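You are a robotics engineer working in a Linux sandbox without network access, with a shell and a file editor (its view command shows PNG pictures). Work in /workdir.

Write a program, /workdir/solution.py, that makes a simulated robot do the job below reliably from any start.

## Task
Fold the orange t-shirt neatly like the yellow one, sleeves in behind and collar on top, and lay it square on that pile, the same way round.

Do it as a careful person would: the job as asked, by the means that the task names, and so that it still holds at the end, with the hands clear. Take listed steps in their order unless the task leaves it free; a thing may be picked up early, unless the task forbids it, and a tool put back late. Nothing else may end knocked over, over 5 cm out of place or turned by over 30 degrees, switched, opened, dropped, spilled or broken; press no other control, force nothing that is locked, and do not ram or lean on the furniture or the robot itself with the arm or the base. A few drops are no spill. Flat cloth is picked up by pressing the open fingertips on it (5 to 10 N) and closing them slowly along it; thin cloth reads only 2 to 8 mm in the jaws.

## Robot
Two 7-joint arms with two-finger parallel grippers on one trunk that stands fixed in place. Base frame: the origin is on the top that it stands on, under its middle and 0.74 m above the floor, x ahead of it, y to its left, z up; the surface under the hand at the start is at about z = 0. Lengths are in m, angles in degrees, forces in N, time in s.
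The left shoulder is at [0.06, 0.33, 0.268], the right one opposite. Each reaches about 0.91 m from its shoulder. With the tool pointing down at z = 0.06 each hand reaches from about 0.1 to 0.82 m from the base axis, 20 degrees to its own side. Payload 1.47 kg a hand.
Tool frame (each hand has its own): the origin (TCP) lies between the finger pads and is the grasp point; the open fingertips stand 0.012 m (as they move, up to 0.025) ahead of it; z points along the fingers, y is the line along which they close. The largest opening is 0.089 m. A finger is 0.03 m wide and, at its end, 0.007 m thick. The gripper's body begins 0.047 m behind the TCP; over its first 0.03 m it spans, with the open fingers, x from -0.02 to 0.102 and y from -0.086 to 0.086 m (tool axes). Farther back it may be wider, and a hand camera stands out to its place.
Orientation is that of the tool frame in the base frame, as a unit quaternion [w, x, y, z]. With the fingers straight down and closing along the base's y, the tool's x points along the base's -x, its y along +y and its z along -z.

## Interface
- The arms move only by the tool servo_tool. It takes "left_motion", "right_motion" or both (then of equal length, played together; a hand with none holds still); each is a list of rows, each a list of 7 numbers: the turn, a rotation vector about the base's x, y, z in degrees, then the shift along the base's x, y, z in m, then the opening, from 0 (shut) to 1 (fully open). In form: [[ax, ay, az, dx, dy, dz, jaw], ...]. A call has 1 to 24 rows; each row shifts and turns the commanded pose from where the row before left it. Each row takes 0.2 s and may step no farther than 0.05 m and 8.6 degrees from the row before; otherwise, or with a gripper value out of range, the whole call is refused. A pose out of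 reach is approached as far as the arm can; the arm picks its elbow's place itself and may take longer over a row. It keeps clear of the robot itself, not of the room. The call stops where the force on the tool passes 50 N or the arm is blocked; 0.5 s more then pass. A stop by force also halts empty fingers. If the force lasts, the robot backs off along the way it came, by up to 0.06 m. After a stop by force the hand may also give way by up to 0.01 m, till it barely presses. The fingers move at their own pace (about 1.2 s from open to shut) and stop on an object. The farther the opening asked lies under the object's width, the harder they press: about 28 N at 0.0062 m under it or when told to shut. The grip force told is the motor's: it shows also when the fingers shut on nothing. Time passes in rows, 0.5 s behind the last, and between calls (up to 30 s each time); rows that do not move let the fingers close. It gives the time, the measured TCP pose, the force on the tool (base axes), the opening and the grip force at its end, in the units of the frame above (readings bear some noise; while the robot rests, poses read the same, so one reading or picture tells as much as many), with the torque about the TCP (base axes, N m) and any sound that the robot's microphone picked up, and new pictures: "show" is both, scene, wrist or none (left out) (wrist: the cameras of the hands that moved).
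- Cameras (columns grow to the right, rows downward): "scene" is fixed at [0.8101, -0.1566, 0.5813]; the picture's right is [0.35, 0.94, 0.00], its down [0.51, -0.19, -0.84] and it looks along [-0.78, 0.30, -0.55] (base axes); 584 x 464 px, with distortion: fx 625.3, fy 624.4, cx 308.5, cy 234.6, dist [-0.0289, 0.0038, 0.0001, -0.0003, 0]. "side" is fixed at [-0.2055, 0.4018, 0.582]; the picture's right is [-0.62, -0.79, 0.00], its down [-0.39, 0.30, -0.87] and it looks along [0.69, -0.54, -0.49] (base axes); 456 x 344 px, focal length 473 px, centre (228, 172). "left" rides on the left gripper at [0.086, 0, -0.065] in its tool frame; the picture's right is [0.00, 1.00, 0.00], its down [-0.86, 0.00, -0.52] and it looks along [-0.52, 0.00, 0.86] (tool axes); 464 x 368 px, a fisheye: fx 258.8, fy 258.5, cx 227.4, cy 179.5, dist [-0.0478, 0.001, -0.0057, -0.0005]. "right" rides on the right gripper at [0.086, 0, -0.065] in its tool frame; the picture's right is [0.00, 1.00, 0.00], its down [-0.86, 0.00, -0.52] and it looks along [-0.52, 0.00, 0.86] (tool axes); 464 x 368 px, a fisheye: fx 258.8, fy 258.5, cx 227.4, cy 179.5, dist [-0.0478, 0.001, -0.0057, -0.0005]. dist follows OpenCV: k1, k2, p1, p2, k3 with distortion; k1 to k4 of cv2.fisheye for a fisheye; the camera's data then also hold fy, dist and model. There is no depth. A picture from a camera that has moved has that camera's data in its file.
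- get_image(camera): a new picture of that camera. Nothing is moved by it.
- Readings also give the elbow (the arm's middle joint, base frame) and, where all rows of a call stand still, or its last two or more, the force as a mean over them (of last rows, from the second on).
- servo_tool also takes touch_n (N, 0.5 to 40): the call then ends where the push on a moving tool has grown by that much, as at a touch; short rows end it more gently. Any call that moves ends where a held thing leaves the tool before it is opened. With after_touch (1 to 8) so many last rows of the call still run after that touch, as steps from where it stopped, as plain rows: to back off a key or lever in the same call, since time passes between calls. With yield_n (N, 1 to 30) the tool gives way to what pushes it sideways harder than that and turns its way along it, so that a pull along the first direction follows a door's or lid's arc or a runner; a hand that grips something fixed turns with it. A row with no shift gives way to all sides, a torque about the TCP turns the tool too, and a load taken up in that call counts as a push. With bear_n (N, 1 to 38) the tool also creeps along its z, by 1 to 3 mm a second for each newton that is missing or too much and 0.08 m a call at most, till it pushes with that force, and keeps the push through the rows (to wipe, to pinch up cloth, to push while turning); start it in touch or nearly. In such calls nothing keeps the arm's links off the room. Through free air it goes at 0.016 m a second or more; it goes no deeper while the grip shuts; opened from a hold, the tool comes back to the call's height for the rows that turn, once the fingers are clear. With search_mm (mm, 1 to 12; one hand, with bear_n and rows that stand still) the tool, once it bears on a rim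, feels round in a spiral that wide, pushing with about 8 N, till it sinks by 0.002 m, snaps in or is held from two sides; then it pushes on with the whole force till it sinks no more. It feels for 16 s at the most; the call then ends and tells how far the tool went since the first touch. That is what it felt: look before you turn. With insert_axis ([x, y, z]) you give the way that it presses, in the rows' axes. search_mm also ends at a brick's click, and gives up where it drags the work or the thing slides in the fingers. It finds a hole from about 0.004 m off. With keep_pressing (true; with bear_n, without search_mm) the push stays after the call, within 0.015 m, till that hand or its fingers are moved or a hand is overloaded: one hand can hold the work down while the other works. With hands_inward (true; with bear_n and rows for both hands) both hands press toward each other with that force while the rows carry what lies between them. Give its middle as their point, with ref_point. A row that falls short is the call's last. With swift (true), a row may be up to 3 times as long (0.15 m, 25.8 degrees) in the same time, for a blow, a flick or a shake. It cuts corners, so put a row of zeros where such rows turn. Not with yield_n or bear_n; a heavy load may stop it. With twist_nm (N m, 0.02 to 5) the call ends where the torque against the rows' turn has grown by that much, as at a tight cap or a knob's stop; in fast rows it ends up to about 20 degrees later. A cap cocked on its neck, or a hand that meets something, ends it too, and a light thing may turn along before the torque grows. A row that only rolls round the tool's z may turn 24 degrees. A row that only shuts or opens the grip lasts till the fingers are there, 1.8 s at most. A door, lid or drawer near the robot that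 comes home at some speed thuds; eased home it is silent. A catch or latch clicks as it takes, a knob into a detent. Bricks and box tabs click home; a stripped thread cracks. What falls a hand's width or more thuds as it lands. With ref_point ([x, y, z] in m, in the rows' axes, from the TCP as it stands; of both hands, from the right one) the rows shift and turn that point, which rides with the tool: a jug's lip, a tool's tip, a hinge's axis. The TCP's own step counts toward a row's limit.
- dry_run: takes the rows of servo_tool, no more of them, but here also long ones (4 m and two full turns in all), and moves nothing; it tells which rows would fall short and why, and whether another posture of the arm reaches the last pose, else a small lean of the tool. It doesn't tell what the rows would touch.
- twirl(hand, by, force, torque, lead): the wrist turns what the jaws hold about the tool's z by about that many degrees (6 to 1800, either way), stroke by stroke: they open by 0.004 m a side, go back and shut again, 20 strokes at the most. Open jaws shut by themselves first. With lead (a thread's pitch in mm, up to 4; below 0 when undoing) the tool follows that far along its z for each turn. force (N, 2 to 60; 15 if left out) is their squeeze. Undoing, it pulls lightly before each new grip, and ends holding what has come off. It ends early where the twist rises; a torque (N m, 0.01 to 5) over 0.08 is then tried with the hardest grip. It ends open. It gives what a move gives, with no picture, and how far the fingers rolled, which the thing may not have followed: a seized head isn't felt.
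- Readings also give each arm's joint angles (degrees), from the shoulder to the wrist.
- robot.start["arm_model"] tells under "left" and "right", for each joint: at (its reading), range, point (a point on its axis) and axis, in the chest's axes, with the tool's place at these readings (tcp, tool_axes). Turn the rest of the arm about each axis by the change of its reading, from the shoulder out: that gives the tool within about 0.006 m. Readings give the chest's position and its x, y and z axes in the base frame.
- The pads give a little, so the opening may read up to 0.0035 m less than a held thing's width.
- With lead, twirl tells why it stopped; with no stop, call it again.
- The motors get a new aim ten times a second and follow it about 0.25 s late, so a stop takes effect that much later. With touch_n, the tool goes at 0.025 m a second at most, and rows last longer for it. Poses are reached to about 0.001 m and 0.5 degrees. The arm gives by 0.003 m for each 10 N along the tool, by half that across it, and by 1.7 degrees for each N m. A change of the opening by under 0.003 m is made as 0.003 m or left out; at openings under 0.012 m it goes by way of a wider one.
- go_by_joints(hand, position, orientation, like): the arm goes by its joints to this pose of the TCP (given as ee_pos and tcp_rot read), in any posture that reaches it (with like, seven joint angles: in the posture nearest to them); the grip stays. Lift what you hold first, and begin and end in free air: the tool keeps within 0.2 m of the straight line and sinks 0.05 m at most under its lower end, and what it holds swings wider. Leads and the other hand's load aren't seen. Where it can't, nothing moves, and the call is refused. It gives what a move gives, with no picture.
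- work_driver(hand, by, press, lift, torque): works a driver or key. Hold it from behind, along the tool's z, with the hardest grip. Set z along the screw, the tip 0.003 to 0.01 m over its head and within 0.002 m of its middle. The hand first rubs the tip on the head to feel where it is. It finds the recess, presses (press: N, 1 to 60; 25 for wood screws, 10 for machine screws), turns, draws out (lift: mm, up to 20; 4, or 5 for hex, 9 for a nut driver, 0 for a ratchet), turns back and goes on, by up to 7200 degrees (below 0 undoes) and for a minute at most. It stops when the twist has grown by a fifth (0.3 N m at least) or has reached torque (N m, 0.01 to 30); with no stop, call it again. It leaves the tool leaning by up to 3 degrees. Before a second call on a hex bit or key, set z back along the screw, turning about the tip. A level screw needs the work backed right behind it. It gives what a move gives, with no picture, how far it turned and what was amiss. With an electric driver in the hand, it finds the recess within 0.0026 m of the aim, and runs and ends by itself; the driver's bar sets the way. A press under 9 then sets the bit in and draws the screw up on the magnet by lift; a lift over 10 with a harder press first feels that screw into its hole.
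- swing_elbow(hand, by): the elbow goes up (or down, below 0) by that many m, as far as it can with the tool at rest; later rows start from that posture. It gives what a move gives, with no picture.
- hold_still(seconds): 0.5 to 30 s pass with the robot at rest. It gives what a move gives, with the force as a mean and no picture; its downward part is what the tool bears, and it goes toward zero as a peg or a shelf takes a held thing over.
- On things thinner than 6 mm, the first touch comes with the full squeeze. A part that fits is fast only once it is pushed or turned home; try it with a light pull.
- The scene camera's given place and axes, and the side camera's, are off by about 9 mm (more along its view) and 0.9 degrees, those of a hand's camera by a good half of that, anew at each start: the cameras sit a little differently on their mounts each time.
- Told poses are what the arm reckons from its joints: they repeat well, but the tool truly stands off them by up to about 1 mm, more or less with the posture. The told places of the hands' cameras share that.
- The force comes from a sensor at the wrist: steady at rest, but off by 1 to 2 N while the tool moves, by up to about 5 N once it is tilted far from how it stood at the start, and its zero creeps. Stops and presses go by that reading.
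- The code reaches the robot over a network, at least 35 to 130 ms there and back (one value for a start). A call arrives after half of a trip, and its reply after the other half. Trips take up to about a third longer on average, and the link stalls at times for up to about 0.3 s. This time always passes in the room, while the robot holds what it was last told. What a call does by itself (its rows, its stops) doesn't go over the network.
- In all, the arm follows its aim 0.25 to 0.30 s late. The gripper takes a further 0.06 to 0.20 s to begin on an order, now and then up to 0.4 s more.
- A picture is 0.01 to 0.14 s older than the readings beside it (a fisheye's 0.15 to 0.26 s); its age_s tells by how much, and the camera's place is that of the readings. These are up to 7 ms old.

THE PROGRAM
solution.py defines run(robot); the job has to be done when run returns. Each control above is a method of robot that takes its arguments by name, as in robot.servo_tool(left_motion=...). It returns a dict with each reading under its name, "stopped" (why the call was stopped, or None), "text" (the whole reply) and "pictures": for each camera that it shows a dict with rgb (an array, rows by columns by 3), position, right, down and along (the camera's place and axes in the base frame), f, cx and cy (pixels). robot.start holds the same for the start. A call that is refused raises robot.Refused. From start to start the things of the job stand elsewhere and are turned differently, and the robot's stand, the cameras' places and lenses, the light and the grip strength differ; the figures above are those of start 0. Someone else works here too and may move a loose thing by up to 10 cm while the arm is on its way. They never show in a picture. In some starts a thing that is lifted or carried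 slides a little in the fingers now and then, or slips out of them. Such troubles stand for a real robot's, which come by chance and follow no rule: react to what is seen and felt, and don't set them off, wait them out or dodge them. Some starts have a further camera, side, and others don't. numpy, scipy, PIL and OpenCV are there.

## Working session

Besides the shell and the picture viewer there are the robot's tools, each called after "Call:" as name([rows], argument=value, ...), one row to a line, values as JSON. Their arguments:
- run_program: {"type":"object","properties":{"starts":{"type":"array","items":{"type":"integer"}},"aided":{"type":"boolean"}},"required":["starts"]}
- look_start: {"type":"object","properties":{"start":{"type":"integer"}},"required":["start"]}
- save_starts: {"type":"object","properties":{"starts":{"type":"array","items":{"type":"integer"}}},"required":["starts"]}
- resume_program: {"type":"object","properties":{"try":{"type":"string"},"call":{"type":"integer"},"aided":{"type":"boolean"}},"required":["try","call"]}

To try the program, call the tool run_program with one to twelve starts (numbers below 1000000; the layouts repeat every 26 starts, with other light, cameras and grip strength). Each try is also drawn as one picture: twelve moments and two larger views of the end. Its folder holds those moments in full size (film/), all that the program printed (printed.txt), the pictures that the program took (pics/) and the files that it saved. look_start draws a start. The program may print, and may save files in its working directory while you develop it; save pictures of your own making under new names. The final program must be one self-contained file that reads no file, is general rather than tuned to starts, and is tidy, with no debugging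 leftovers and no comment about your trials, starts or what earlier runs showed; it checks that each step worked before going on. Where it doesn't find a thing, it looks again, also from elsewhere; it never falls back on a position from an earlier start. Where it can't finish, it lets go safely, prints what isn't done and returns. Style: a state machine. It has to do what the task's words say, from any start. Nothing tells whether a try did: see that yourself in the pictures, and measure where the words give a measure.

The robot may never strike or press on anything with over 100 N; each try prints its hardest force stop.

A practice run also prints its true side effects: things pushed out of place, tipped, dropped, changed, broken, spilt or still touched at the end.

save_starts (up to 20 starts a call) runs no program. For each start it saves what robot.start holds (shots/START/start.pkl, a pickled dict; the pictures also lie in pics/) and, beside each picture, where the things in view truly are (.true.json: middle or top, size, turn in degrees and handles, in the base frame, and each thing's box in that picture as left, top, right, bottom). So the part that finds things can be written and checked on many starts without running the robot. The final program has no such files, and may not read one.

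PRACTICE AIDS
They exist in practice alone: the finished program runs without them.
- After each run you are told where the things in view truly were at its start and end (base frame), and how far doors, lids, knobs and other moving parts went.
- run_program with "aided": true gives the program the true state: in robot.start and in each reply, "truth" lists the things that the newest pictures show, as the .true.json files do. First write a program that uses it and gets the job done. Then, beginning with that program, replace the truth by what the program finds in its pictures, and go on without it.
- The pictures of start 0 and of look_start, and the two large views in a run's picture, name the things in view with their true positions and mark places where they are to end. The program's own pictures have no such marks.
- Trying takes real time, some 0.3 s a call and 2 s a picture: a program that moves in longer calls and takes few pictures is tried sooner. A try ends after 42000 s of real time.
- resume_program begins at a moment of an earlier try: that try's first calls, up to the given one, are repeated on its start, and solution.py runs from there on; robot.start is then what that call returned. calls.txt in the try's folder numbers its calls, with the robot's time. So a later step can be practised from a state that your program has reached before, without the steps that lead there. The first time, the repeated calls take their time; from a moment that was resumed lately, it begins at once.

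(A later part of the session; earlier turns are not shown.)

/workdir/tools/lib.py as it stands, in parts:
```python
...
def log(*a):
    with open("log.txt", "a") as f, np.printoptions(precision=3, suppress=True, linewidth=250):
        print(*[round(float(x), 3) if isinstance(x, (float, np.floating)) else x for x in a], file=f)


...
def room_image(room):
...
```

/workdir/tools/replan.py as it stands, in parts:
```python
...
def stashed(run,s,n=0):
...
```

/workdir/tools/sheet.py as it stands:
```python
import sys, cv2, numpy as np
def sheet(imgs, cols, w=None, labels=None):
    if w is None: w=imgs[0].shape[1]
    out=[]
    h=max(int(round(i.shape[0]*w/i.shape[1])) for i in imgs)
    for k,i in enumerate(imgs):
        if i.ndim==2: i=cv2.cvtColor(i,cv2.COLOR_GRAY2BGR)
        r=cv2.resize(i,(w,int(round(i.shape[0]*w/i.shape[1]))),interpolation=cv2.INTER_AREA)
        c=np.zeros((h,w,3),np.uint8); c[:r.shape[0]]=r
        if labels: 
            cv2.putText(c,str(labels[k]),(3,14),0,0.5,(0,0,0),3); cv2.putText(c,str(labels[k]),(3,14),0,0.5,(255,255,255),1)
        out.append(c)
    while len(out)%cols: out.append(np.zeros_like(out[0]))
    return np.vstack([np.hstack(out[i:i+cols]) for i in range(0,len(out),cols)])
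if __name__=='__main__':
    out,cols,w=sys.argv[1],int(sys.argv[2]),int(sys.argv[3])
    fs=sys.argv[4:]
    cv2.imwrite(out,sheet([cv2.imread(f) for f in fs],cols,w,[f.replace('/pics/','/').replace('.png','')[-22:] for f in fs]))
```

```bash
cd /workdir; cat tools/brief.sh
for s in 209 210 211 212 219 222 223 225 227 228 229 230; do python - $s <<'E'
import sys,re
s=sys.argv[1]; out=[]
for l in open(f'/workdir/runs/029_start{s}/log.txt'):
    w=l.split()
    if l.startswith('hang p'): out.append('P')
    elif l.startswith('hang '): out.append(w[1][0])
    elif l.startswith('fit'): 
        m=re.search(r'\] \[.*?\] (\S+) .*print (\w+).*foldcost (\S+)',l); out.append('(%s%s%s)'%(m[1][1:4],'u' if m[2]=='True' else '','' if float(m[3])<100 else '*'))
    elif l.startswith('STATE') and w[1] in('fold_side','fold_sleeve','halve','tow','stack','haul','fetch'): out.append(' '+{'fold_side':'F','fold_sleeve':'Sl','halve':'H','tow':'T','stack':'St','haul':'Haul','fetch':'Fetch'}[w[1]])
    elif l.startswith('SETBACK'): out.append('!'+l[8:28].strip().replace(' ','_')+' ')
    elif l.startswith('verdict'): out.append(' <<'+l[l.index('['):].strip()+'>> ')
print(s,''.join(out))
E
done
```

```text
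#!/bin/bash
cd /workdir; for d in $(ls -d runs/$1_start* | sort -t t -k3 -n); do s=${d##*start}; echo "$s($((s%26))): $(grep -E '^(STATE|SETBACK|hang |fit|result)' $d/log.txt | awk '/^STATE/{if($2!="inspect"&&$2!="spread"&&$2!="prepare"&&$2!="gauge"&&$2!="check")printf "%s ",($2=="fold_side")?"F":($2=="fold_sleeve")?"f":($2=="halve")?"H":($2=="stack")?"S":($2~/^tow/)?"T":$2} /^SETBACK/{printf "!%s_%s_%s ",$3,$4,$5} /^hang /{printf "%s ",substr($2,1,1)} /^result/{printf "%s ",($0~/NEAT/)?"NEAT":"BAD"} /^fit/{match($0,/\] [-0-9.]+ [0-9.]+ \[/); printf "(%s%s) ",substr($0,RSTART+3,3),($0~/print True/)?"u":""}')"; done
209 (.18*)t(.44u*)e(.76*)h!the_cloth_slipped_fr (.27*)!the_arms_cannot_make (.25*) Fetch(.32*)t(.26*)e(.64)h!stopped_in_row_22_(r (.15*)t(.27u*)e(.45*)e(.54u*)e(.53*)t(.26*)e!the_fingers_caught_n (.27*)e(.35u*)e(.61u*)t(.30u*)e!the_fingers_caught_n (.20u*)e!the_fingers_caught_n (.20u*) Fetch(.25u*)t(.38)e(.55*)e(.79*)s(.92*)h(.9) F Sl F H St T StP <<[2.34 0.53 2.18 1.37 1.2  0.   0.55 0.  ]>> 
210 (.22*)t(.54)h(.89) F F H StP <<[0.98 1.26 0.48 1.08 0.7  0.   0.34 0.  ]>> (.28u*)t(.18u*)e(.73)h(.90) F F H StP <<[1.02 0.1  0.65 0.44 0.3  0.   0.36 0.  ]>> (.34u*)t(.29*)e(.60)h(.88) F F H StP <<[1.11 0.85 0.46 1.1  1.5  0.   0.44 0.  ]>> (.29u*)t(.22u)e(.62)h(.93) F F H StP <<[0.57 0.23 0.36 0.67 0.5  0.   0.42 0.  ]>> 
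211 (.18*)t(.36)e(.70u)h(.84)h(.88) F F H StP <<[0.26 0.86 1.22 0.54 0.2  0.   0.41 0.  ]>> (.27u*)t(.19*)e(.50u)e(.61)e(.82)h(.88) F F H StP <<[1.2  1.39 0.87 0.57 1.6  0.   1.   0.  ]>> (.24u*)t(.25u*)e(.79)h(.88)h(.87)s(.64u)h(.44)e(.46u)e(.49)e(.38u*)e(.38)e(.38u*)e(.35)e(.46u)e(.39u)e(.63)h(.83)h(.85)
212 (.23*)t(.46)e(.81)h(.86) F F H StP Haul <<[3.09 0.83 1.67 0.86 3.   0.   0.82 0.88]>> (.17u*)!the_arms_cannot_make (.18u*)t(.34u*)e(.58u)e(.68)h(.90) F F H StP Haul <<[0.53 0.69 0.62 0.72 0.87 0.   0.28 0.14]>> 
219 (.23*)t(.47u)e(.83u)h(.75*)h(.90) F F Sl H StP <<[0.59 0.67 0.42 0.56 0.4  0.   0.21 0.  ]>> 
222 (.22*)t(.50*)h(.90*)h(.90*)s!the_fingers_caught_n (.90)h(.76u*)s(.46*)e(.79u*)h(.72u*)h(.75u*)h(.8*) F!the_arms_cannot_make (.79*)h!no_free_way_for_the (.89*)h!no_free_way_for_the (.89*)h(.91*) F F!the_arms_cannot_make (.61*)t(.29*)e(.40*)e!the_fingers_caught_n (.40*)e(.39*)e!no_free_way_for_the !no_free_way_for_the !no_free_way_for_the !no_free_way_for_the !no_free_way_for_the !no_free_way_for_the !no_free_way_for_the !no_free_way_for_the !no_free_way_for_the !no_free_way_for_the !no_free_way_for_the !no_free_way_for_the !no_free_way_for_the 
223 (.18*)t(.54u*)e(.91u)h(.82) F F H!the_arms_cannot_make  H!the_arms_cannot_make (.34*)t(.25)e(.63)e(.77u*)h(.87) F F H St T StP <<[0.86 0.32 0.24 0.47 0.3  0.   0.55 0.  ]>> 
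225 (.23*)t(.55)h(.77)h(.90) F F H StP <<[0.64 0.5  0.56 0.59 0.02 0.   0.5  0.  ]>> 
227 (.22*)t(.50u*)h(.83)h(.88) F F H StP <<[0.75 0.17 0.61 0.74 0.49 0.   0.56 0.  ]>> 
228 (.18*)t(.53)h(.88*)h(.91)h(.88) F F H(.32*)t(.13*)e(.77)h(.83)h(.80u)h(.88) F F Sl H StP <<[0.86 0.75 0.87 0.64 0.1  0.   0.44 0.  ]>> 
229 (.18*)t(.34*)e!the_cloth_slipped_fr (.43)t(.29*)e(.54*)e(.65)h(.91)h(.65*)e(.51u*)e(.83u*)h(.67*)e!the_fingers_caught_n (.60*)e!stopped_in_row_12_(r (.43u) Fetch(.31*)t(.14*)e(.27*)e(.45u*)t(.37*)e!stopped_in_row_3_(ri (.10*)t(.32u*)e(.44u*)e(.67u*)t!a_hand_fell_short (.42u*)t(.34u*)e!the_fingers_caught_n (.43u*)e!the_fingers_caught_n (.38u*) Fetch(.22u*)t(.23u*)e(.44)e!stopped_in_row_12_(r (.12*)t(.32*)
230 (.18*)t(.37*)e(.92*)h(.88*)s(.70u)h(.41*)e!stopped_in_row_17_(r (.78*)h!the_fingers_caught_n (.78*) Fetch(.32*)t(.20*)e!stopped_in_row_2_(ri (.17*)t(.34)e(.46u*)t(.32*)e!the_fingers_caught_n (.26*)e(.53u*)h(.79*)h!the_fingers_caught_n (.78*)h!the_fingers_caught_n (.78*) Fetch(.30*)t(.78*)h(.93) F Sl F H!the_arms_cannot_make  H!the_arms_cannot_make (.36*)t(.10)t(.42u)e!the_cloth_slipped_fr (.27)!the_arms_cannot_make (.26*) Fetch(.16*)t(.59u*)e(.48u*)e(.69u)t(.30*)
```

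```bash
cd /workdir; for s in 227 229 209 230; do echo == $s; grep -n "stopped in" runs/029_start$s/log.txt | grep "mv t" | cut -c1-430; done
```

```text
== 227
24:  mv t=53 stopped in row 19 (left hand): the force on the tool changed by as much as was asked; the commanded pose now lies on the row's line, as far along as the tool got touch_n | l [331, -269, 65, 114, 0, 0] f[0, 0, 0] w0.0 e[25, 14, 40] j[37, 57, 46, 73, -41, 66, 20] SHORT 13
46:  mv t=125 stopped in row 17 (right hand): the force on the tool changed by as much as was asked; the commanded pose now lies on the row's line, as far along as the tool got touch_n | l [487, -8, 439, 30, -1, -4] f[-2, -1, 0] w4.7 e[20, 26, 52] j[14, 23, 35, 56, -10, 103, -105] SHORT 24 | r [225, -162, 438, 210, 3, 2] f[2, 1, 0] w4.5 e[-13, -21, 46] j[-26, -59, 26, 116, 28, 115, -29] SHORT 24
76:  mv t=183 stopped in row 8 (right hand): the force on the tool changed by as much as was asked; the commanded pose now lies on the row's line, as far along as the tool got touch_n | l [472, -83, 495, 29, 12, -17] f[-3, -2, 0] w2.7 e[16, 27, 54] j[14, 14, 39, 65, -7, 83, -101] SHORT 10 | r [236, -234, 498, 210, -6, -4] f[2, 1, -1] w4.0 e[-4, -41, 54] j[38, -35, -4, 100, -2, 122, 3]
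184:  mv t=385 stopped in row 6 (right hand): the force on the tool passed its limit at 78 N (the readings are from after the stop) (hand on the other arm); the commanded pose is now the measured one swift | l [310, -65, 242, 62, 15, -20] f[-1, -1, 0] w88.7 e[8, 38, 56] j[87, -18, -28, 140, -20, 33, -45] SHORT 353 | r [394, -102, 245, 211, -13, 16] f[1, 1, -1] w88.7 e[6, -31, 56] j[-4, -10, 26, 125, 25, 73, -19] SHORT 272
== 229
24:  mv t=50 stopped in row 19 (left hand): the force on the tool changed by as much as was asked; the commanded pose now lies on the row's line, as far along as the tool got touch_n | l [276, 456, 66, 210, 0, 0] f[0, 0, 0] w0.0 e[-2, 30, 55] j[-24, -26, -8, 172, -6, 34, 4] SHORT 14
118:  mv t=249 stopped in row 7 (left hand): the force on the tool changed by as much as was asked; the commanded pose now lies on the row's line, as far along as the tool got touch_n | l [71, 143, 498, 109, -14, 9] f[0, -3, 0] w2.2 e[-12, 31, 50] j[0, -46, 27, 96, 24, 140, -38] SHORT 45 | r [116, -54, 498, 286, -4, 30] f[-1, 3, 0] w3.3 e[-12, -42, 48] j[30, -54, 12, 120, 36, 95, -58] SHORT 46
144:  mv t=297 stopped in row 7 (left hand): the force on the tool changed by as much as was asked; the commanded pose now lies on the row's line, as far along as the tool got touch_n | l [854, 192, 485, 60, 69, -15] f[-1, -4, -1] w3.0 e[26, 33, 49] j[-3, 32, 17, 70, -17, 8, -100] SHORT 18 | r [735, -41, 497, 239, 45, 20] f[2, 2, 0] w4.1 e[22, -30, 52] j[-2, 25, 35, 68, -21, 43, -26] SHORT 18
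175:  mv t=368 stopped in row 8 (right hand): the force on the tool changed by as much as was asked; the commanded pose now lies on the row's line, as far along as the tool got touch_n | l [52, 186, 497, 106, 0, 9] f[1, -3, 0] w2.2 e[-12, 13, 40] j[-45, -74, 15, 96, 14, 150, -102] | r [133, -97, 494, 284, -6, 1] f[-1, 3, 0] w1.9 e[5, -45, 54] j[80, -34, -7, 102, 3, 112, -30]
307:  mv t=681 stopped in row 19 (right hand): the force on the tool passed its limit at 139 N (the readings are from after the stop); the commanded pose is now the measured one swift | l [169, 54, 91, 127, 2, -2] f[-1, 0, 0] w35.9 e[-22, 26, 35] j[-4, -76, 75, 158, 72, 80, -36] SHORT 10 | r [322, -156, 95, 312, 13, -16] f[0, 0, 0] w35.2 e[-4, -27, 54] j[-10, -26, 59, 159, 3, 38, -89] SHORT 12
308:  mv t=684 stopped in row 2 (right hand): the force on the tool changed by as much as was asked; the commanded pose now lies on the row's line, as far along as the tool got touch_n | l [171, 55, 73, 126, 2, -3] f[0, 0, -1] w35.9 e[-6, 33, 54] j[23, -28, 54, 164, 38, 35, -12] SHORT 42 | r [321, -158, 77, 312, 14, -16] f[1, 0, 0] w35.2 e[-3, -26, 55] j[-13, -24, 62, 161, 0, 33, -85] SHORT 44
310:  mv t=688 stopped in row 6 (right hand): the force on the tool changed by as much as was asked; the commanded pose now lies on the row's line, as far along as the tool got touch_n | r [320, -158, 62, 312, 14, -16] f[0, 0, 1] w35.2 e[-1, -26, 55] j[-18, -22, 67, 161, -3, 30, -82] SHORT 28
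338:  mv t=781 stopped in row 12 (right hand): the force on the tool passed its limit at 88 N (the readings are from after the stop); the commanded pose is now the measured one | l [303, 276, 205, 105, -1, -7] f[0, -1, -1] w3.7 e[-11, 36, 51] j[10, -46, -4, 159, 5, 68, -69] SHORT 233 | r [383, 6, 235, 286, 6, -12] f[0, 0, 0] w2.2 e[11, -28, 56] j[14, 4, 38, 112, -15, 72, -48] SHORT 247
340:  mv t=782 stopped in row 3 (right hand): the force on the tool passed its limit at 62 N (the readings are from after the stop); the commanded pose is now the measured one | l [302, 277, 179, 105, -1, -7] f[0, 0, -1] w3.7 e[-11, 36, 51] j[10, -45, -4, 162, 5, 63, -70] SHORT 79 | r [387, 15, 233, 286, 9, -10] f[-1, -1, 3] w2.2 e[11, -28, 56] j[15, 3, 38, 114, -17, 67, -45] SHORT 133
382:  mv t=920 stopped in row 17 (left hand): the force on the tool changed by as much as was asked; the commanded pose now lies on the row's line, as far along as the tool got touch_n | l [134, 237, 439, 267, -8, 12] f[0, -2, 1] w4.1 e[-15, 35, 48] j[8, -54, 17, 117, 6, 127, 107] SHORT 14 | r [295, -51, 437, 300, -1, 0] f[-1, 3, 0] w4.8 e[-1, -30, 56] j[2, -23, 34, 100, 13, 100, -84] SHORT 13
486:  mv t=1102 stopped in row 8 (left hand): the arm was blocked (arm near the other arm); the commanded pose is now the measured one swift | l [316, 183, 494, 150, 11, -5] f[0, 0, -1] w88.8 e[-8, 34, 53] j[8, -38, 11, 107, 9, 97, -10] | r [84, 174, 120, 222, -26, 17] f[0, 1, 0] w88.8 e[10, -23, 55] j[59, 11, 21, 129, 45, 37, 1] SHORT 567
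506:  mv t=1145 stopped in row 5 (left hand): the force on the tool changed by as much as was asked; the commanded pose now lies on the row's line, as far along as the tool got touch_n | l [212, 309, 499, 170, -15, -1] f[2, -1, -1] w2.2 e[-4, 21, 52] j[-44, -42, 20, 99, 9, 134, -34] SHORT 51 | r [394, 243, 492, 349, 2, 40] f[-3, 2, 0] w3.7 e[9, -18, 52] j[-85, -24, 119, 68, 52, 71, -132] SHORT 54
509:  mv t=1147 stopped in row 3 (right hand): the held thing left the tool; the commanded pose is now the measured one | l [166, 303, 445, 170, -16, 2] f[-1, 1, -1] w2.2 e[-9, 18, 48] j[-40, -55, 18, 115, 7, 131, -37] SHORT 564 | r [435, 216, 441, 347, 4, 30] f[0, 1, 1] w0.0 e[11, -16, 51] j[-91, -31, 118, 64, 49, 78, -133] SHORT 555
536:  mv t=1199 stopped in row 10 (left hand): the force on the tool changed by as much as was asked; the commanded pose now lies on the row's line, as far along as the tool got touch_n | l [184, 381, 38, 211, -21, -13] f[0, 1, 2] w35.5 e[-5, 41, 53] j[18, -33, -55, 173, -29, 58, 27]
537:  mv t=1202 stopped in row 10 (right hand): the force on the tool changed by as much as was asked; the commanded pose now lies on the row's line, as far along as the tool got touch_n | r [143, 247, 40, 120, -14, 25] f[0, 0, 3] w35.5 e[15, -16, 49] j[55, 32, 26, 120, 32, 12, 105]
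540:  mv t=1216 stopped in row 12 (right hand): the force on the tool changed by as much as was asked; the commanded pose now lies on the row's line, as far along as the tool got touch_n | l [179, 213, 438, 278, 2, 3] f[0, -1, -1] w5.9 e[-16, 31, 46] j[-2, -59, 17, 120, 13, 115, 110] SHORT 34 | r [312, 80, 437, 136, -9, 6] f[-2, 2, 0] w5.2 e[11, -27, 56] j[36, 5, 18, 77, 10, 98, 100] SHORT 35
667:  mv t=1536 stopped in row 3 (right hand): the force on the tool changed by as much as was asked; the commanded pose now lies on the row's line, as far along as the tool got touch_n | r [289, 318, 70, 235, 19, 27] f[0, 0, 0] w35.5 e[18, -14, 46] j[53, 41, 19, 98, -64, 20, 66] SHORT 36
687:  mv t=1573 stopped in row 3 (right hand): the force on the tool changed by as much as was asked; the commanded pose now lies on the row's line, as far along as the tool got touch_n | r [290, 317, 69, 236, 18, 27] f[0, 0, 1] w35.5 e[16, -13, 46] j[63, 39, 7, 100, -51, 13, 58] SHORT 35
793:  mv t=1713 stopped in row 3 (left hand): the force on the tool changed by as much as was asked; the commanded pose now lies on the row's line, as far along as the tool got touch_n | l [321, 342, 72, 67, -8, -17] f[-1, 0, 0] w35.5 e[4, 32, 56] j[-18, -15, 5, 160, 22, 48, -143] SHORT 38
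797:  mv t=1735 stopped in row 11 (left hand): the force on the tool changed by as much as was asked; the commanded pose now lies on the row's line, as far along as the tool got touch_n | l [191, 314, 499, 170, -18, 4] f[2, 0, -1] w2.2 e[-4, 18, 51] j[-49, -46, 23, 100, 4, 136, -42] SHORT 24 | r [414, 235, 491, 348, 3, 39] f[-3, 1, 0] w1.9 e[25, -27, 49] j[3, 41, 87, 67, -34, 67, -94] SHORT 27
825:  mv t=1826 stopped in row 12 (right hand): the held thing left the tool; the commanded pose is now the measured one | l [316, 260, 496, 30, 5, -13] f[0, 0, -2] w3.7 e[-7, 31, 53] j[-8, -37, 5, 106, 17, 106, -149] SHORT 46 | r [136, 130, 492, 389, -24, 32] f[0, 1, 0] w0.7 e[-2, -32, 55] j[14, -23, 36, 102, 52, 87, -158] SHORT 90
== 209
24:  mv t=48 stopped in row 19 (left hand): the force on the tool changed by as much as was asked; the commanded pose now lies on the row's line, as far along as the tool got touch_n | l [236, 144, 65, 134, 0, 0] f[0, 0, 0] w0.0 e[-4, 33, 55] j[18, -28, 36, 170, 28, 36, -19] SHORT 13
47:  mv t=124 stopped in row 14 (left hand): the force on the tool changed by as much as was asked; the commanded pose now lies on the row's line, as far along as the tool got touch_n | l [496, 341, 436, 105, 0, -5] f[0, -2, 0] w5.3 e[10, 31, 56] j[-59, -6, 50, 87, 10, 98, -83] SHORT 31 | r [559, 64, 436, 285, 14, 20] f[-1, 2, 0] w4.7 e[25, -32, 50] j[-14, 38, 84, 70, -40, 78, -47] SHORT 30
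71:  mv t=174 stopped in row 9 (right hand): the force on the tool changed by as much as was asked; the commanded pose now lies on the row's line, as far along as the tool got touch_n | l [865, 150, 477, 254, 77, -19] f[-2, -2, 0] w3.5 e[28, 30, 47] j[5, 38, 8, 68, -26, -5, 109] SHORT 19 | r [804, -102, 490, 254, 59, 19] f[0, 2, 0] w4.5 e[24, -31, 51] j[-2, 28, 26, 71, -22, 21, -44] SHORT 18
96:  mv t=223 stopped in row 7 (right hand): the held thing left the tool; the commanded pose is now the measured one touch_n | l [816, -24, 487, 15, 68, -33] f[-1, 0, -1] w3.2 e[28, 27, 46] j[11, 41, 20, 59, -36, 7, -116] | r [538, -128, 497, 193, 8, 14] f[0, 0, 0] w0.0 e[14, -31, 55] j[5, 6, 14, 68, 9, 93, 7]
184:  mv t=392 stopped in row 3 (right hand): the force on the tool changed by as much as was asked; the commanded pose now lies on the row's line, as far along as the tool got touch_n | r [362, 88, 70, 354, -16, 2] f[1, 1, 1] w36.0 e[24, -25, 49] j[13, 34, 41, 107, -10, 56, -117] SHORT 36
188:  mv t=412 stopped in row 9 (left hand): the force on the tool changed by as much as was asked; the commanded pose now lies on the row's line, as far along as the tool got touch_n | l [620, 555, 498, 41, 32, -7] f[-2, -1, 0] w3.5 e[15, 54, 45] j[101, -56, -65, 68, -58, 90, -133] | r [364, 445, 467, 190, 9, 116] f[3, -1, 0] w2.5 e[26, -11, 25] j[42, 101, 138, 66, 29, -11, -80] SHORT 10
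217:  mv t=480 stopped in row 22 (right hand): the arm was blocked (forearm on something outside); the commanded pose is now the measured one | l [630, 508, 495, 36, 32, -12] f[-1, 0, 0] w3.2 e[12, 47, 53] j[-86, 28, 86, 74, -13, 72, -152] SHORT 44 | r [379, 403, 471, 188, -5, 94] f[2, -1, 0] w2.0 e[30, -19, 38] j[19, 68, 88, 79, -3, -6, 20] SHORT 48
219:  mv t=481 stopped in row 2 (right hand): the arm was blocked (forearm on something outside); the commanded pose is now the measured one | l [629, 508, 467, 36, 32, -12] f[0, 0, -2] w3.2 e[11, 47, 53] j[-91, 28, 88, 81, -12, 67, -153] SHORT 331 | r [372, 403, 461, 189, -5, 94] f[2, -1, 0] w2.0 e[30, -19, 37] j[19, 68, 88, 81, -4, -7, 19] SHORT 328
244:  mv t=541 stopped in row 8 (left hand): the force on the tool changed by as much as was asked; the commanded pose now lies on the row's line, as far along as the tool got touch_n | l [555, 40, 435, 209, 11, -7] f[-3, -2, 0] w6.0 e[17, 30, 54] j[-1, 15, 40, 72, -10, 84, 65] SHORT 32 | r [304, -113, 435, 381, -4, 1] f[3, 2, 0] w3.5 e[13, -46, 53] j[-75, 37, 140, 104, -19, 105, -135] SHORT 30
272:  mv t=634 stopped in row 12 (left hand): the force on the tool changed by as much as was asked; the commanded pose now lies on the row's line, as far along as the tool got touch_n | l [801, -54, 489, 15, 62, -38] f[-3, -1, -1] w4.0 e[28, 26, 46] j[14, 41, 22, 58, -20, 10, -128] SHORT 16 | r [553, -148, 499, 358, 14, 7] f[2, 1, 0] w4.7 e[18, -38, 54] j[-46, 24, 92, 69, -28, 95, -142] SHORT 15
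298:  mv t=690 stopped in row 3 (right hand): the arm was blocked; the commanded pose is now the measured one touch_n | l [793, 54, 34, -11, 27, -5] f[0, 0, 1] w36.0 e[35, 29, 34] j[2, 68, 36, 61, -57, 38, -141] | r [601, -16, 33, 215, 13, 10] f[1, 0, 1] w35.5 e[28, -29, 46] j[5, 40, 26, 106, -31, 24, 15]
301:  mv t=706 stopped in row 14 (left hand): the force on the tool changed by as much as was asked; the commanded pose now lies on the row's line, as far along as the tool got touch_n | l [805, 250, 492, 44, 47, -11] f[-2, -2, 0] w1.5 e[25, 37, 49] j[-25, 34, 50, 60, -30, 48, -118] SHORT 19 | r [633, 56, 496, 225, 35, 24] f[2, 2, 1] w2.0 e[19, -29, 53] j[3, 19, 41, 72, -19, 52, -2] SHORT 17
327:  mv t=767 stopped in row 8 (right hand): the force on the tool changed by as much as was asked; the commanded pose now lies on the row's line, as far along as the tool got touch_n | l [860, 130, 475, 254, 76, -21] f[-1, -2, -1] w3.5 e[27, 29, 47] j[10, 37, 5, 70, -8, -5, 94] SHORT 41 | r [811, -82, 487, 255, 62, 21] f[1, 2, 0] w3.2 e[25, -30, 50] j[2, 30, 22, 71, -24, 16, -42] SHORT 40
371:  mv t=854 stopped in row 4 (left hand): the force on the tool changed by as much as was asked; the commanded pose now lies on the row's line, as far along as the tool got touch_n | l [174, 234, 65, 212, -28, -18] f[-1, 1, 0] w34.8 e[-4, 31, 55] j[-2, -28, 14, 174, 31, 64, 19] SHORT 31
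424:  mv t=980 stopped in row 7 (left hand): the force on the tool changed by as much as was asked; the commanded pose now lies on the row's line, as far along as the tool got touch_n | l [807, -51, 485, 15, 68, -42] f[-5, -2, -1] w5.5 e[29, 27, 44] j[8, 45, 28, 58, -41, 2, -112] | r [545, -147, 496, 196, 9, 6] f[4, 0, 0] w2.0 e[15, -31, 55] j[0, 9, 24, 65, -2, 96, 6]
477:  mv t=1098 stopped in row 3 (left hand): the force on the tool changed by as much as was asked; the commanded pose now lies on the row's line, as far along as the tool got touch_n | l [391, 270, 67, 266, 0, -6] f[0, 1, 2] w36.0 e[7, 31, 57] j[-14, -8, 23, 156, 17, 32, 80] SHORT 33
478:  mv t=1100 stopped in row 10 (right hand): the force on the tool changed by as much as was asked; the commanded pose now lies on the row's line, as far along as the tool got touch_n | r [374, 58, 42, 266, 0, 6] f[1, -1, 2] w35.2 e[19, -24, 52] j[26, 22, 24, 126, -10, 29, -29]
497:  mv t=1130 stopped in row 3 (left hand): the force on the tool changed by as much as was asked; the commanded pose now lies on the row's line, as far along as the tool got touch_n | l [391, 256, 68, 264, -1, -7] f[-1, 0, 2] w36.0 e[7, 31, 57] j[-11, -8, 22, 155, 18, 32, 79] SHORT 34
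498:  mv t=1132 stopped in row 10 (right hand): the force on the tool changed by as much as was asked; the commanded pose now lies on the row's line, as far along as the tool got touch_n | r [371, 60, 37, 264, 1, 7] f[2, -1, 2] w35.2 e[19, -24, 52] j[29, 22, 21, 128, -8, 27, -28]
616:  mv t=1466 stopped in row 10 (left hand): the force on the tool changed by as much as was asked; the commanded pose now lies on the row's line, as far along as the tool got touch_n | l [592, 359, 435, 46, 9, -15] f[-1, -2, 0] w3.2 e[15, 43, 53] j[-70, 25, 82, 75, -12, 89, -127] SHORT 35 | r [401, 144, 438, 222, 0, 17] f[2, 1, 1] w3.5 e[15, -25, 54] j[30, 15, 25, 70, 4, 82, 11] SHORT 35
== 230
24:  mv t=50 stopped in row 19 (left hand): the force on the tool changed by as much as was asked; the commanded pose now lies on the row's line, as far along as the tool got touch_n | l [311, 350, 65, 184, 0, 0] f[0, 0, 0] w0.0 e[-2, 31, 56] j[-10, -26, 7, 172, 6, 33, -4] SHORT 13
44:  mv t=117 stopped in row 14 (left hand): the force on the tool changed by as much as was asked; the commanded pose now lies on the row's line, as far along as the tool got touch_n | l [401, 408, 436, 240, 6, -15] f[-1, -2, 0] w4.1 e[0, 31, 56] j[-21, -22, -3, 106, 15, 97, 38] SHORT 30 | r [274, 154, 435, 238, -5, 14] f[1, 2, 0] w5.9 e[12, -28, 55] j[8, 8, 60, 81, 3, 84, 8] SHORT 29
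70:  mv t=172 stopped in row 14 (left hand): the force on the tool changed by as much as was asked; the commanded pose now lies on the row's line, as far along as the tool got touch_n | l [822, 264, 486, 255, 56, -9] f[-1, -2, 0] w3.7 e[23, 35, 51] j[-12, 26, 22, 71, -9, 28, 84] | r [752, -16, 490, 253, 53, 25] f[0, 3, -1] w3.7 e[22, -29, 52] j[6, 24, 24, 75, -18, 25, -38]
118:  mv t=279 stopped in row 6 (right hand): the force on the tool changed by as much as was asked; the commanded pose now lies on the row's line, as far along as the tool got touch_n | l [710, 80, 427, 179, 9, -49] f[-4, 0, 0] w4.1 e[27, 36, 47] j[-17, 39, 46, 57, 18, 69, 12] SHORT 23 | r [437, 45, 434, 181, 7, 28] f[4, 0, 0] w3.3 e[7, -32, 57] j[27, -7, 10, 100, 21, 64, 31] SHORT 23
143:  mv t=337 stopped in row 7 (right hand): the force on the tool changed by as much as was asked; the commanded pose now lies on the row's line, as far along as the tool got touch_n | l [807, 22, 487, 16, 57, -39] f[-4, -1, 0] w3.0 e[29, 33, 46] j[-11, 43, 53, 64, -34, 18, -129] | r [547, -80, 497, 368, 7, 21] f[4, 1, -1] w2.2 e[15, -29, 55] j[34, 9, -18, 67, 21, 91, -168]
171:  mv t=416 stopped in row 10 (left hand): the force on the tool changed by as much as was asked; the commanded pose now lies on the row's line, as far along as the tool got touch_n | l [639, 532, 491, 38, 33, -22] f[-2, 0, 0] w1.9 e[14, 50, 50] j[-80, 38, 84, 66, -12, 76, -151] SHORT 13 | r [392, 415, 471, 188, 3, 93] f[3, 1, 0] w3.3 e[29, -17, 38] j[24, 65, 80, 74, -14, -8, 31] SHORT 13
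174:  mv t=421 stopped in row 17 (right hand): the arm was blocked; the commanded pose is now the measured one | l [753, 126, 40, 15, 8, -26] f[-2, 0, 0] w1.9 e[34, 39, 34] j[-21, 70, 53, 70, -32, 46, -143] | r [497, 44, 46, 194, 7, 4] f[1, 0, 0] w3.3 e[26, -27, 48] j[10, 35, 33, 109, -34, 37, 50]
195:  mv t=458 stopped in row 3 (right hand): the force on the tool changed by as much as was asked; the commanded pose now lies on the row's line, as far along as the tool got touch_n | r [382, 343, 69, 243, 15, 29] f[0, 1, 0] w36.3 e[21, -12, 42] j[51, 50, 15, 86, -36, 15, 27] SHORT 35
263:  mv t=640 stopped in row 2 (right hand): the arm was blocked; the commanded pose is now the measured one | l [612, 537, 498, 197, 32, -6] f[0, 1, -1] w4.1 e[14, 36, 55] j[-17, 7, -12, 76, 22, 73, -14] SHORT 16 | r [352, 427, 474, 184, -6, 103] f[1, 0, 0] w3.3 e[29, -16, 35] j[27, 76, 104, 69, 52, -7, -44] SHORT 27
265:  mv t=641 stopped in row 2 (right hand): the arm was blocked (forearm on something outside); the commanded pose is now the measured one | l [610, 538, 494, 197, 32, -6] f[-2, 1, 3] w4.1 e[13, 36, 56] j[-16, 5, -12, 79, 22, 71, -14] SHORT 358 | r [350, 426, 464, 185, -7, 102] f[1, 1, 0] w3.3 e[29, -16, 35] j[26, 77, 105, 70, 51, -8, -46] SHORT 330
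282:  mv t=671 stopped in row 9 (right hand): the force on the tool changed by as much as was asked; the commanded pose now lies on the row's line, as far along as the tool got touch_n | r [277, 454, 47, 267, 2, 33] f[0, 0, 0] w35.5 e[20, -7, 31] j[54, 73, 37, 55, -41, 30, 1] SHORT 13
312:  mv t=755 stopped in row 5 (left hand): the force on the tool changed by as much as was asked; the commanded pose now lies on the row's line, as far along as the tool got touch_n | l [811, 216, 486, 74, 55, -12] f[-1, -2, 0] w2.2 e[23, 36, 51] j[-20, 28, 39, 72, -24, 30, -86] SHORT 54 | r [765, 28, 488, 253, 56, 31] f[0, 4, 0] w4.1 e[24, -28, 50] j[10, 30, 24, 69, -19, 19, -36] SHORT 51
354:  mv t=839 stopped in row 6 (left hand): the force on the tool changed by as much as was asked; the commanded pose now lies on the row's line, as far along as the tool got touch_n | l [399, 296, 60, 274, 1, -6] f[1, 1, 0] w35.5 e[8, 32, 56] j[-16, -6, 20, 156, 17, 30, 84] SHORT 26
379:  mv t=896 stopped in row 14 (left hand): the force on the tool changed by as much as was asked; the commanded pose now lies on the row's line, as far along as the tool got touch_n | l [848, 242, 484, 74, 64, -11] f[0, -2, 0] w2.2 e[25, 34, 50] j[-10, 30, 22, 70, -14, 16, -92] | r [774, -45, 493, 255, 59, 24] f[0, 3, 0] w4.1 e[23, -32, 51] j[-5, 27, 34, 76, -34, 19, -32]
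407:  mv t=989 stopped in row 8 (right hand): the force on the tool changed by as much as was asked; the commanded pose now lies on the row's line, as far along as the tool got touch_n | l [620, 530, 496, 197, 31, -17] f[-3, 0, -1] w3.7 e[16, 39, 54] j[-27, 12, -5, 69, 31, 81, -15] SHORT 10 | r [364, 420, 468, 184, -8, 96] f[3, 2, 0] w3.3 e[29, -17, 38] j[24, 67, 91, 73, 36, -3, -15] SHORT 11
429:  mv t=1027 stopped in row 3 (right hand): the force on the tool changed by as much as was asked; the commanded pose now lies on the row's line, as far along as the tool got touch_n | r [350, 331, 69, 245, 14, 30] f[0, 0, 0] w35.9 e[20, -13, 44] j[53, 45, 13, 93, -37, 11, 29] SHORT 35
449:  mv t=1064 stopped in row 3 (right hand): the force on the tool changed by as much as was asked; the commanded pose now lies on the row's line, as far along as the tool got touch_n | r [348, 332, 70, 245, 14, 29] f[0, 1, 0] w35.9 e[18, -12, 44] j[60, 44, 7, 94, -22, 10, 18] SHORT 36
493:  mv t=1166 stopped in row 14 (left hand): the force on the tool changed by as much as was asked; the commanded pose now lies on the row's line, as far along as the tool got touch_n | l [467, 273, 436, 105, 0, -6] f[1, -2, 0] w2.2 e[6, 26, 56] j[-56, -17, 48, 93, 19, 99, -82] SHORT 31 | r [539, -12, 435, 285, 7, 11] f[-1, 3, 0] w3.7 e[22, -33, 52] j[-18, 30, 76, 67, -28, 91, -56] SHORT 33
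517:  mv t=1213 stopped in row 8 (right hand): the force on the tool changed by as much as was asked; the commanded pose now lies on the row's line, as far along as the tool got touch_n | l [765, 49, 494, 15, 42, -34] f[-2, 0, 0] w3.3 e[23, 26, 50] j[27, 28, -14, 62, 36, 44, -163] | r [492, -54, 498, 194, 6, 15] f[2, 2, -1] w3.7 e[13, -30, 56] j[7, 4, 22, 72, 9, 92, 16]
688:  mv t=1537 stopped in row 6 (right hand): the held thing left the tool; the commanded pose is now the measured one touch_n | l [623, 528, 496, 193, 31, -16] f[0, 1, -1] w4.1 e[15, 40, 54] j[-52, 13, 27, 70, 22, 78, -14] | r [362, 418, 469, 186, -11, 97] f[1, 1, 0] w0.0 e[30, -17, 36] j[22, 73, 93, 76, 2, -4, 14]
747:  mv t=1671 stopped in row 19 (left hand): the force on the tool changed by as much as was asked; the commanded pose now lies on the row's line, as far along as the tool got touch_n | l [124, 212, 436, 266, -7, 13] f[2, -2, 0] w4.4 e[-16, 28, 46] j[-7, -59, 25, 115, 10, 129, 97] | r [210, -126, 435, 285, 0, 2] f[-2, 3, 0] w4.1 e[-10, -37, 52] j[19, -42, 17, 116, 13, 104, -70]
773:  mv t=1757 stopped in row 9 (right hand): the force on the tool changed by as much as was asked; the commanded pose now lies on the row's line, as far along as the tool got touch_n | l [605, 348, 500, 121, 15, -8] f[2, -2, 0] w2.2 e[16, 34, 55] j[2, 10, -10, 65, 11, 91, -65] SHORT 43 | r [689, 154, 483, 302, 54, 44] f[-2, 3, 0] w3.3 e[25, -26, 49] j[10, 34, 38, 71, -47, 13, -54] SHORT 43
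```

```bash
cd /workdir; ls runs/029_start229/film runs/029_start229/pics | head -30 | tr '\n' ' '; sed -n '304,306p;334,337p' runs/029_start229/log.txt | cut -c1-260; sed -n '181,183p' runs/029_start227/log.txt | cut -c1-260
python - <<'E'
import sys,glob,pickle; sys.path.insert(0,'/workdir/tools')
import lib; from lib import *
from replan import stashed
r,p,d=stashed('029',229,0)
im=room_image(r); h=cv2.resize((r.space<.001).sum(-1).astype(np.uint8),None,fx=2,fy=2,interpolation=0)[:im.shape[0],:im.shape[1]]
im[r.tall<0]=cv2.applyColorMap(h*8,cv2.COLORMAP_JET)[r.tall<0]
for xy in ((.322,-.156),(.383,.006)): cv2.circle(im,tuple(((np.array(xy)-r.grid.low)/.005)[::-1].astype(int).tolist()),2,(255,0,255),-1)
im=cv2.resize(im[:200,40:300],None,fx=2.3,fy=2.3)
f=sorted(glob.glob('/workdir/runs/029_start229/film/*.png'))
a=[cv2.resize(cv2.imread(x),(580,460)) for x in (f[0],f[-1])]
cv2.imwrite('/workdir/view/a.png',np.hstack([im[:460]]+a))
E
```

```text
runs/029_start229/film: 00_0s.png 01_45s.png 02_109s.png 03_182s.png 04_255s.png 05_407s.png 06_575s.png 07_887s.png 08_1043s.png 09_1313s.png 10_1552s.png 11_1915s.png  runs/029_start229/pics: 000_left.json 000_left.png 000_right.json 000_right.png 000_scene.json 000_scene.png 000_side.json 000_side.png 010_left.json 010_left.png 011_right.json 011_right.png 014_left.json 014_left.png 015_right.json   mv t=674  swift | l [306, 502, 400, 215, 0, 0] f[0, 0, 0] w88.8 e[2, 21, 54] j[-65, -35, 19, 118, 11, 96, -13] | r [306, -502, 399, 145, 0, 0] f[0, 0, 0] w88.8 e[-3, -27, 54] j[-34, -32, -1, 118, 0, 94, 1]
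  mv t=676  joints | r [306, -502, 400, 243, 0, 0] f[0, 0, 1] w88.8 e[-3, -26, 54] j[-36, -32, 1, 118, 1, 94, -99]
hang edge pick [ 0.17   0.055  0.32  -0.157] start [  0.117   0.044   0.46  105.      0.14 ] end [  0.523   0.153   0.04  105.      0.14 ] (0, 1)
  mv t=771  bear_n | l [238, 243, 30, 84, 2, 17] f[0, 0, 7] w4.1 e[-3, 32, 55] j[10, -24, 35, 176, 0, 34, -54] | r [183, 2, 28, 257, 1, 3] f[0, 0, 6] w2.2 e[3, -25, 55] j[-35, -9, 109, 154, 25, 21, -26]
  mv t=775  | l [56, 189, 500, 105, 0, 24] f[-1, 0, 1] w3.7 e[-14, 34, 49] j[11, -50, 32, 97, 5, 140, -42] | r [124, -52, 499, 285, -1, 3] f[0, 0, 0] w2.2 e[-7, -36, 54] j[25, -35, 26, 97, 18, 112, -51]
  mv t=778  touch_n | l [50, 211, 500, 105, 0, 24] f[0, -2, 1] w3.7 e[-14, 35, 49] j[13, -52, 29, 99, 3, 142, -43] | r [129, -73, 499, 285, -1, 3] f[-1, 3, 0] w2.2 e[-8, -37, 53] j[24, -38, 23, 99, 18, 114, -54]
taut 0.151
  mv t=382  | l [273, -115, 44, 34, 17, -22] f[0, 0, 1] w31.2 e[8, 19, 53] j[93, 19, -28, 145, -12, -8, -66] | r [394, -69, 43, 214, -28, 19] f[0, 0, 0] w31.2 e[22, -31, 52] j[0, 24, 26, 124, 23, 54, -25]
  mv t=384  | l [289, -141, 114, 34, 17, -22] f[0, 0, 0] w31.5 e[8, 23, 55] j[90, 10, -26, 139, -14, 6, -67] | r [410, -95, 113, 214, -28, 19] f[0, 0, 0] w31.2 e[19, -32, 54] j[-4, 16, 26, 121, 23, 66, -25]
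STATE stack 383.7
```

View /workdir/view/a.png

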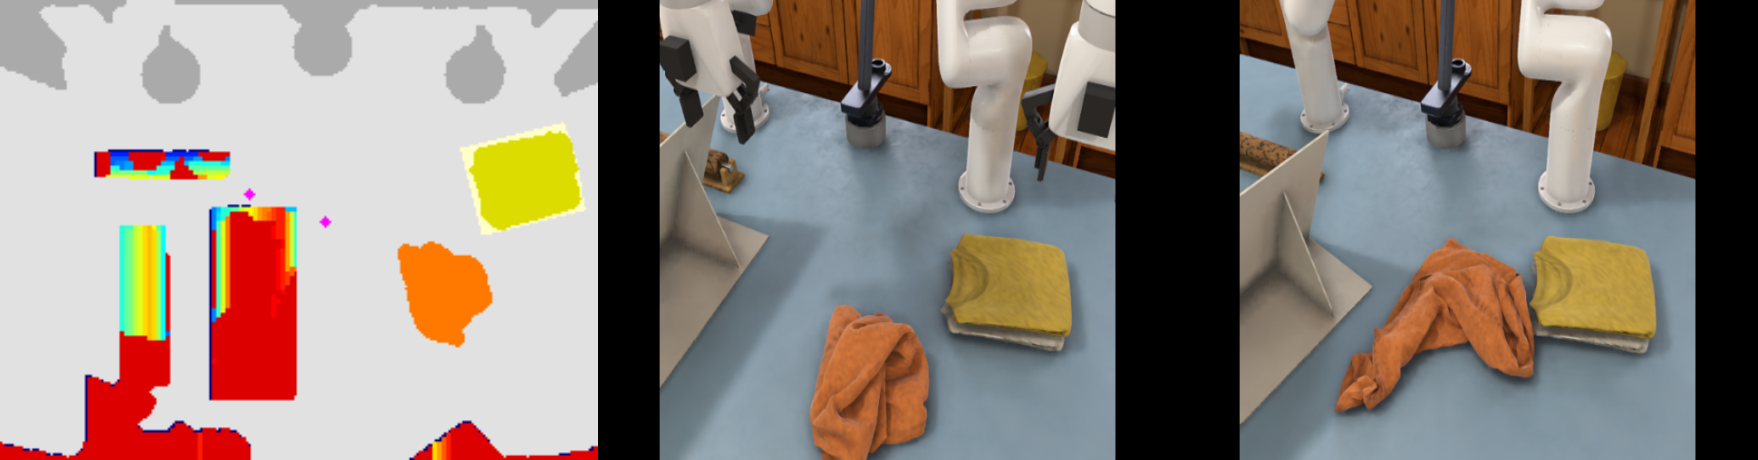

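```bash
cd /workdir; python - <<'E'
import sys,glob,pickle,re; sys.path.insert(0,'/workdir/tools')
import lib; from lib import *
from replan import stashed
from sheet import sheet
T=[float(l.split()[2]) for l in open('runs/029_start229/log.txt') if l.startswith('STATE inspect')]
ims=[];L=[]
for n in range(len(T)):
    try: r,p,d=stashed('029',229,n)
    except Exception as e: break
    if 560<T[n]<1150:
        im=room_image(r); ims.append(im[30:190,70:260]); L.append(T[n])
cv2.imwrite('/workdir/view/a.png',sheet(ims,5,300,L))
E
sed -n '296,303p' runs/029_start229/log.txt | cut -c1-200; sed -n 326,333p runs/029_start229/log.txt | cut -c1-200
```

```text
  mv t=638  swift | l [326, 462, 493, 206, 11, 6] f[-1, 0, 0] w88.8 e[0, 19, 53] j[-61, -39, 17, 107, 15, 99, -17] | r [306, -502, 400, 145, 0, 0] f[0, 1, 0] w88.8 e[-3, -27, 54] j[-34, -32, 0, 118, 0
  pic 32 pile
pile [0.286 0.438] -75.984 0.181 0.215 z 0.041 ends [  0 111] fill 0.989 [0.009 0.004 0.003 0.003]
  mv t=670  swift | l [306, 502, 400, 215, 0, 0] f[0, 0, 0] w88.8 e[2, 21, 54] j[-65, -35, 19, 118, 11, 96, -13] | r [329, 15, 494, 232, 10, 13] f[0, 0, 0] w88.8 e[-1, -30, 56] j[-1, -22, 38, 94, 17, 
  pic 33 look
fit [  0.589   0.088 187.722] [0.94 1.04] 0.673 0.935 [51.36 54.88] print False [0.3 0.8 0.8 0.7 0.9 0.9 0.4 1. ] foldcost 179.448
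STATE spread 670.3
choose [[63, 2], [73, 125]]
fit [  0.592   0.091 188.348] [0.955 1.035] 0.609 0.853 [18.88 54.32] print False [0.2 0.9 0.8 0.8 0.8 0.9 0.  1. ] foldcost 200.0
STATE spread 747.2
choose [[70, 2]]
  mv t=751  swift | l [306, 502, 400, 215, 0, 0] f[0, 0, 0] w88.4 e[-5, 30, 54] j[-22, -33, -9, 118, -5, 95, 6] | r [305, -502, 400, 145, 0, 0] f[0, 0, 0] w88.8 e[-3, -27, 54] j[-35, -32, 0, 118, 0, 9
  mv t=753  joints | l [306, 502, 400, 144, 0, 0] f[0, 0, 0] w88.4 e[-3, 27, 54] j[-35, -32, 0, 118, 0, 94, -70]
hang edge pick [0.236 0.243 0.182 0.001] start [  0.092   0.069   0.46  105.      0.14 ] end [  0.498   0.178   0.04  105.      0.14 ] (0, 1)
  mv t=756  swift | l [236, 243, 82, 84, 2, 17] f[-1, 0, 1] w35.2 e[-12, 32, 50] j[8, -44, 43, 174, 17, 53, -69] | r [182, 1, 81, 257, 1, 3] f[0, 0, 0] w35.9 e[-2, -29, 55] j[6, -18, 67, 153, 30, 36, 
  mv t=760  touch_n | l [237, 243, 33, 84, 2, 17] f[-1, 0, 1] w35.2 e[-3, 32, 55] j[11, -25, 35, 176, 0, 35, -54] | r [182, 1, 30, 257, 1, 3] f[0, 0, 0] w35.9 e[4, -26, 56] j[-31, -8, 105, 155, 23, 21
```

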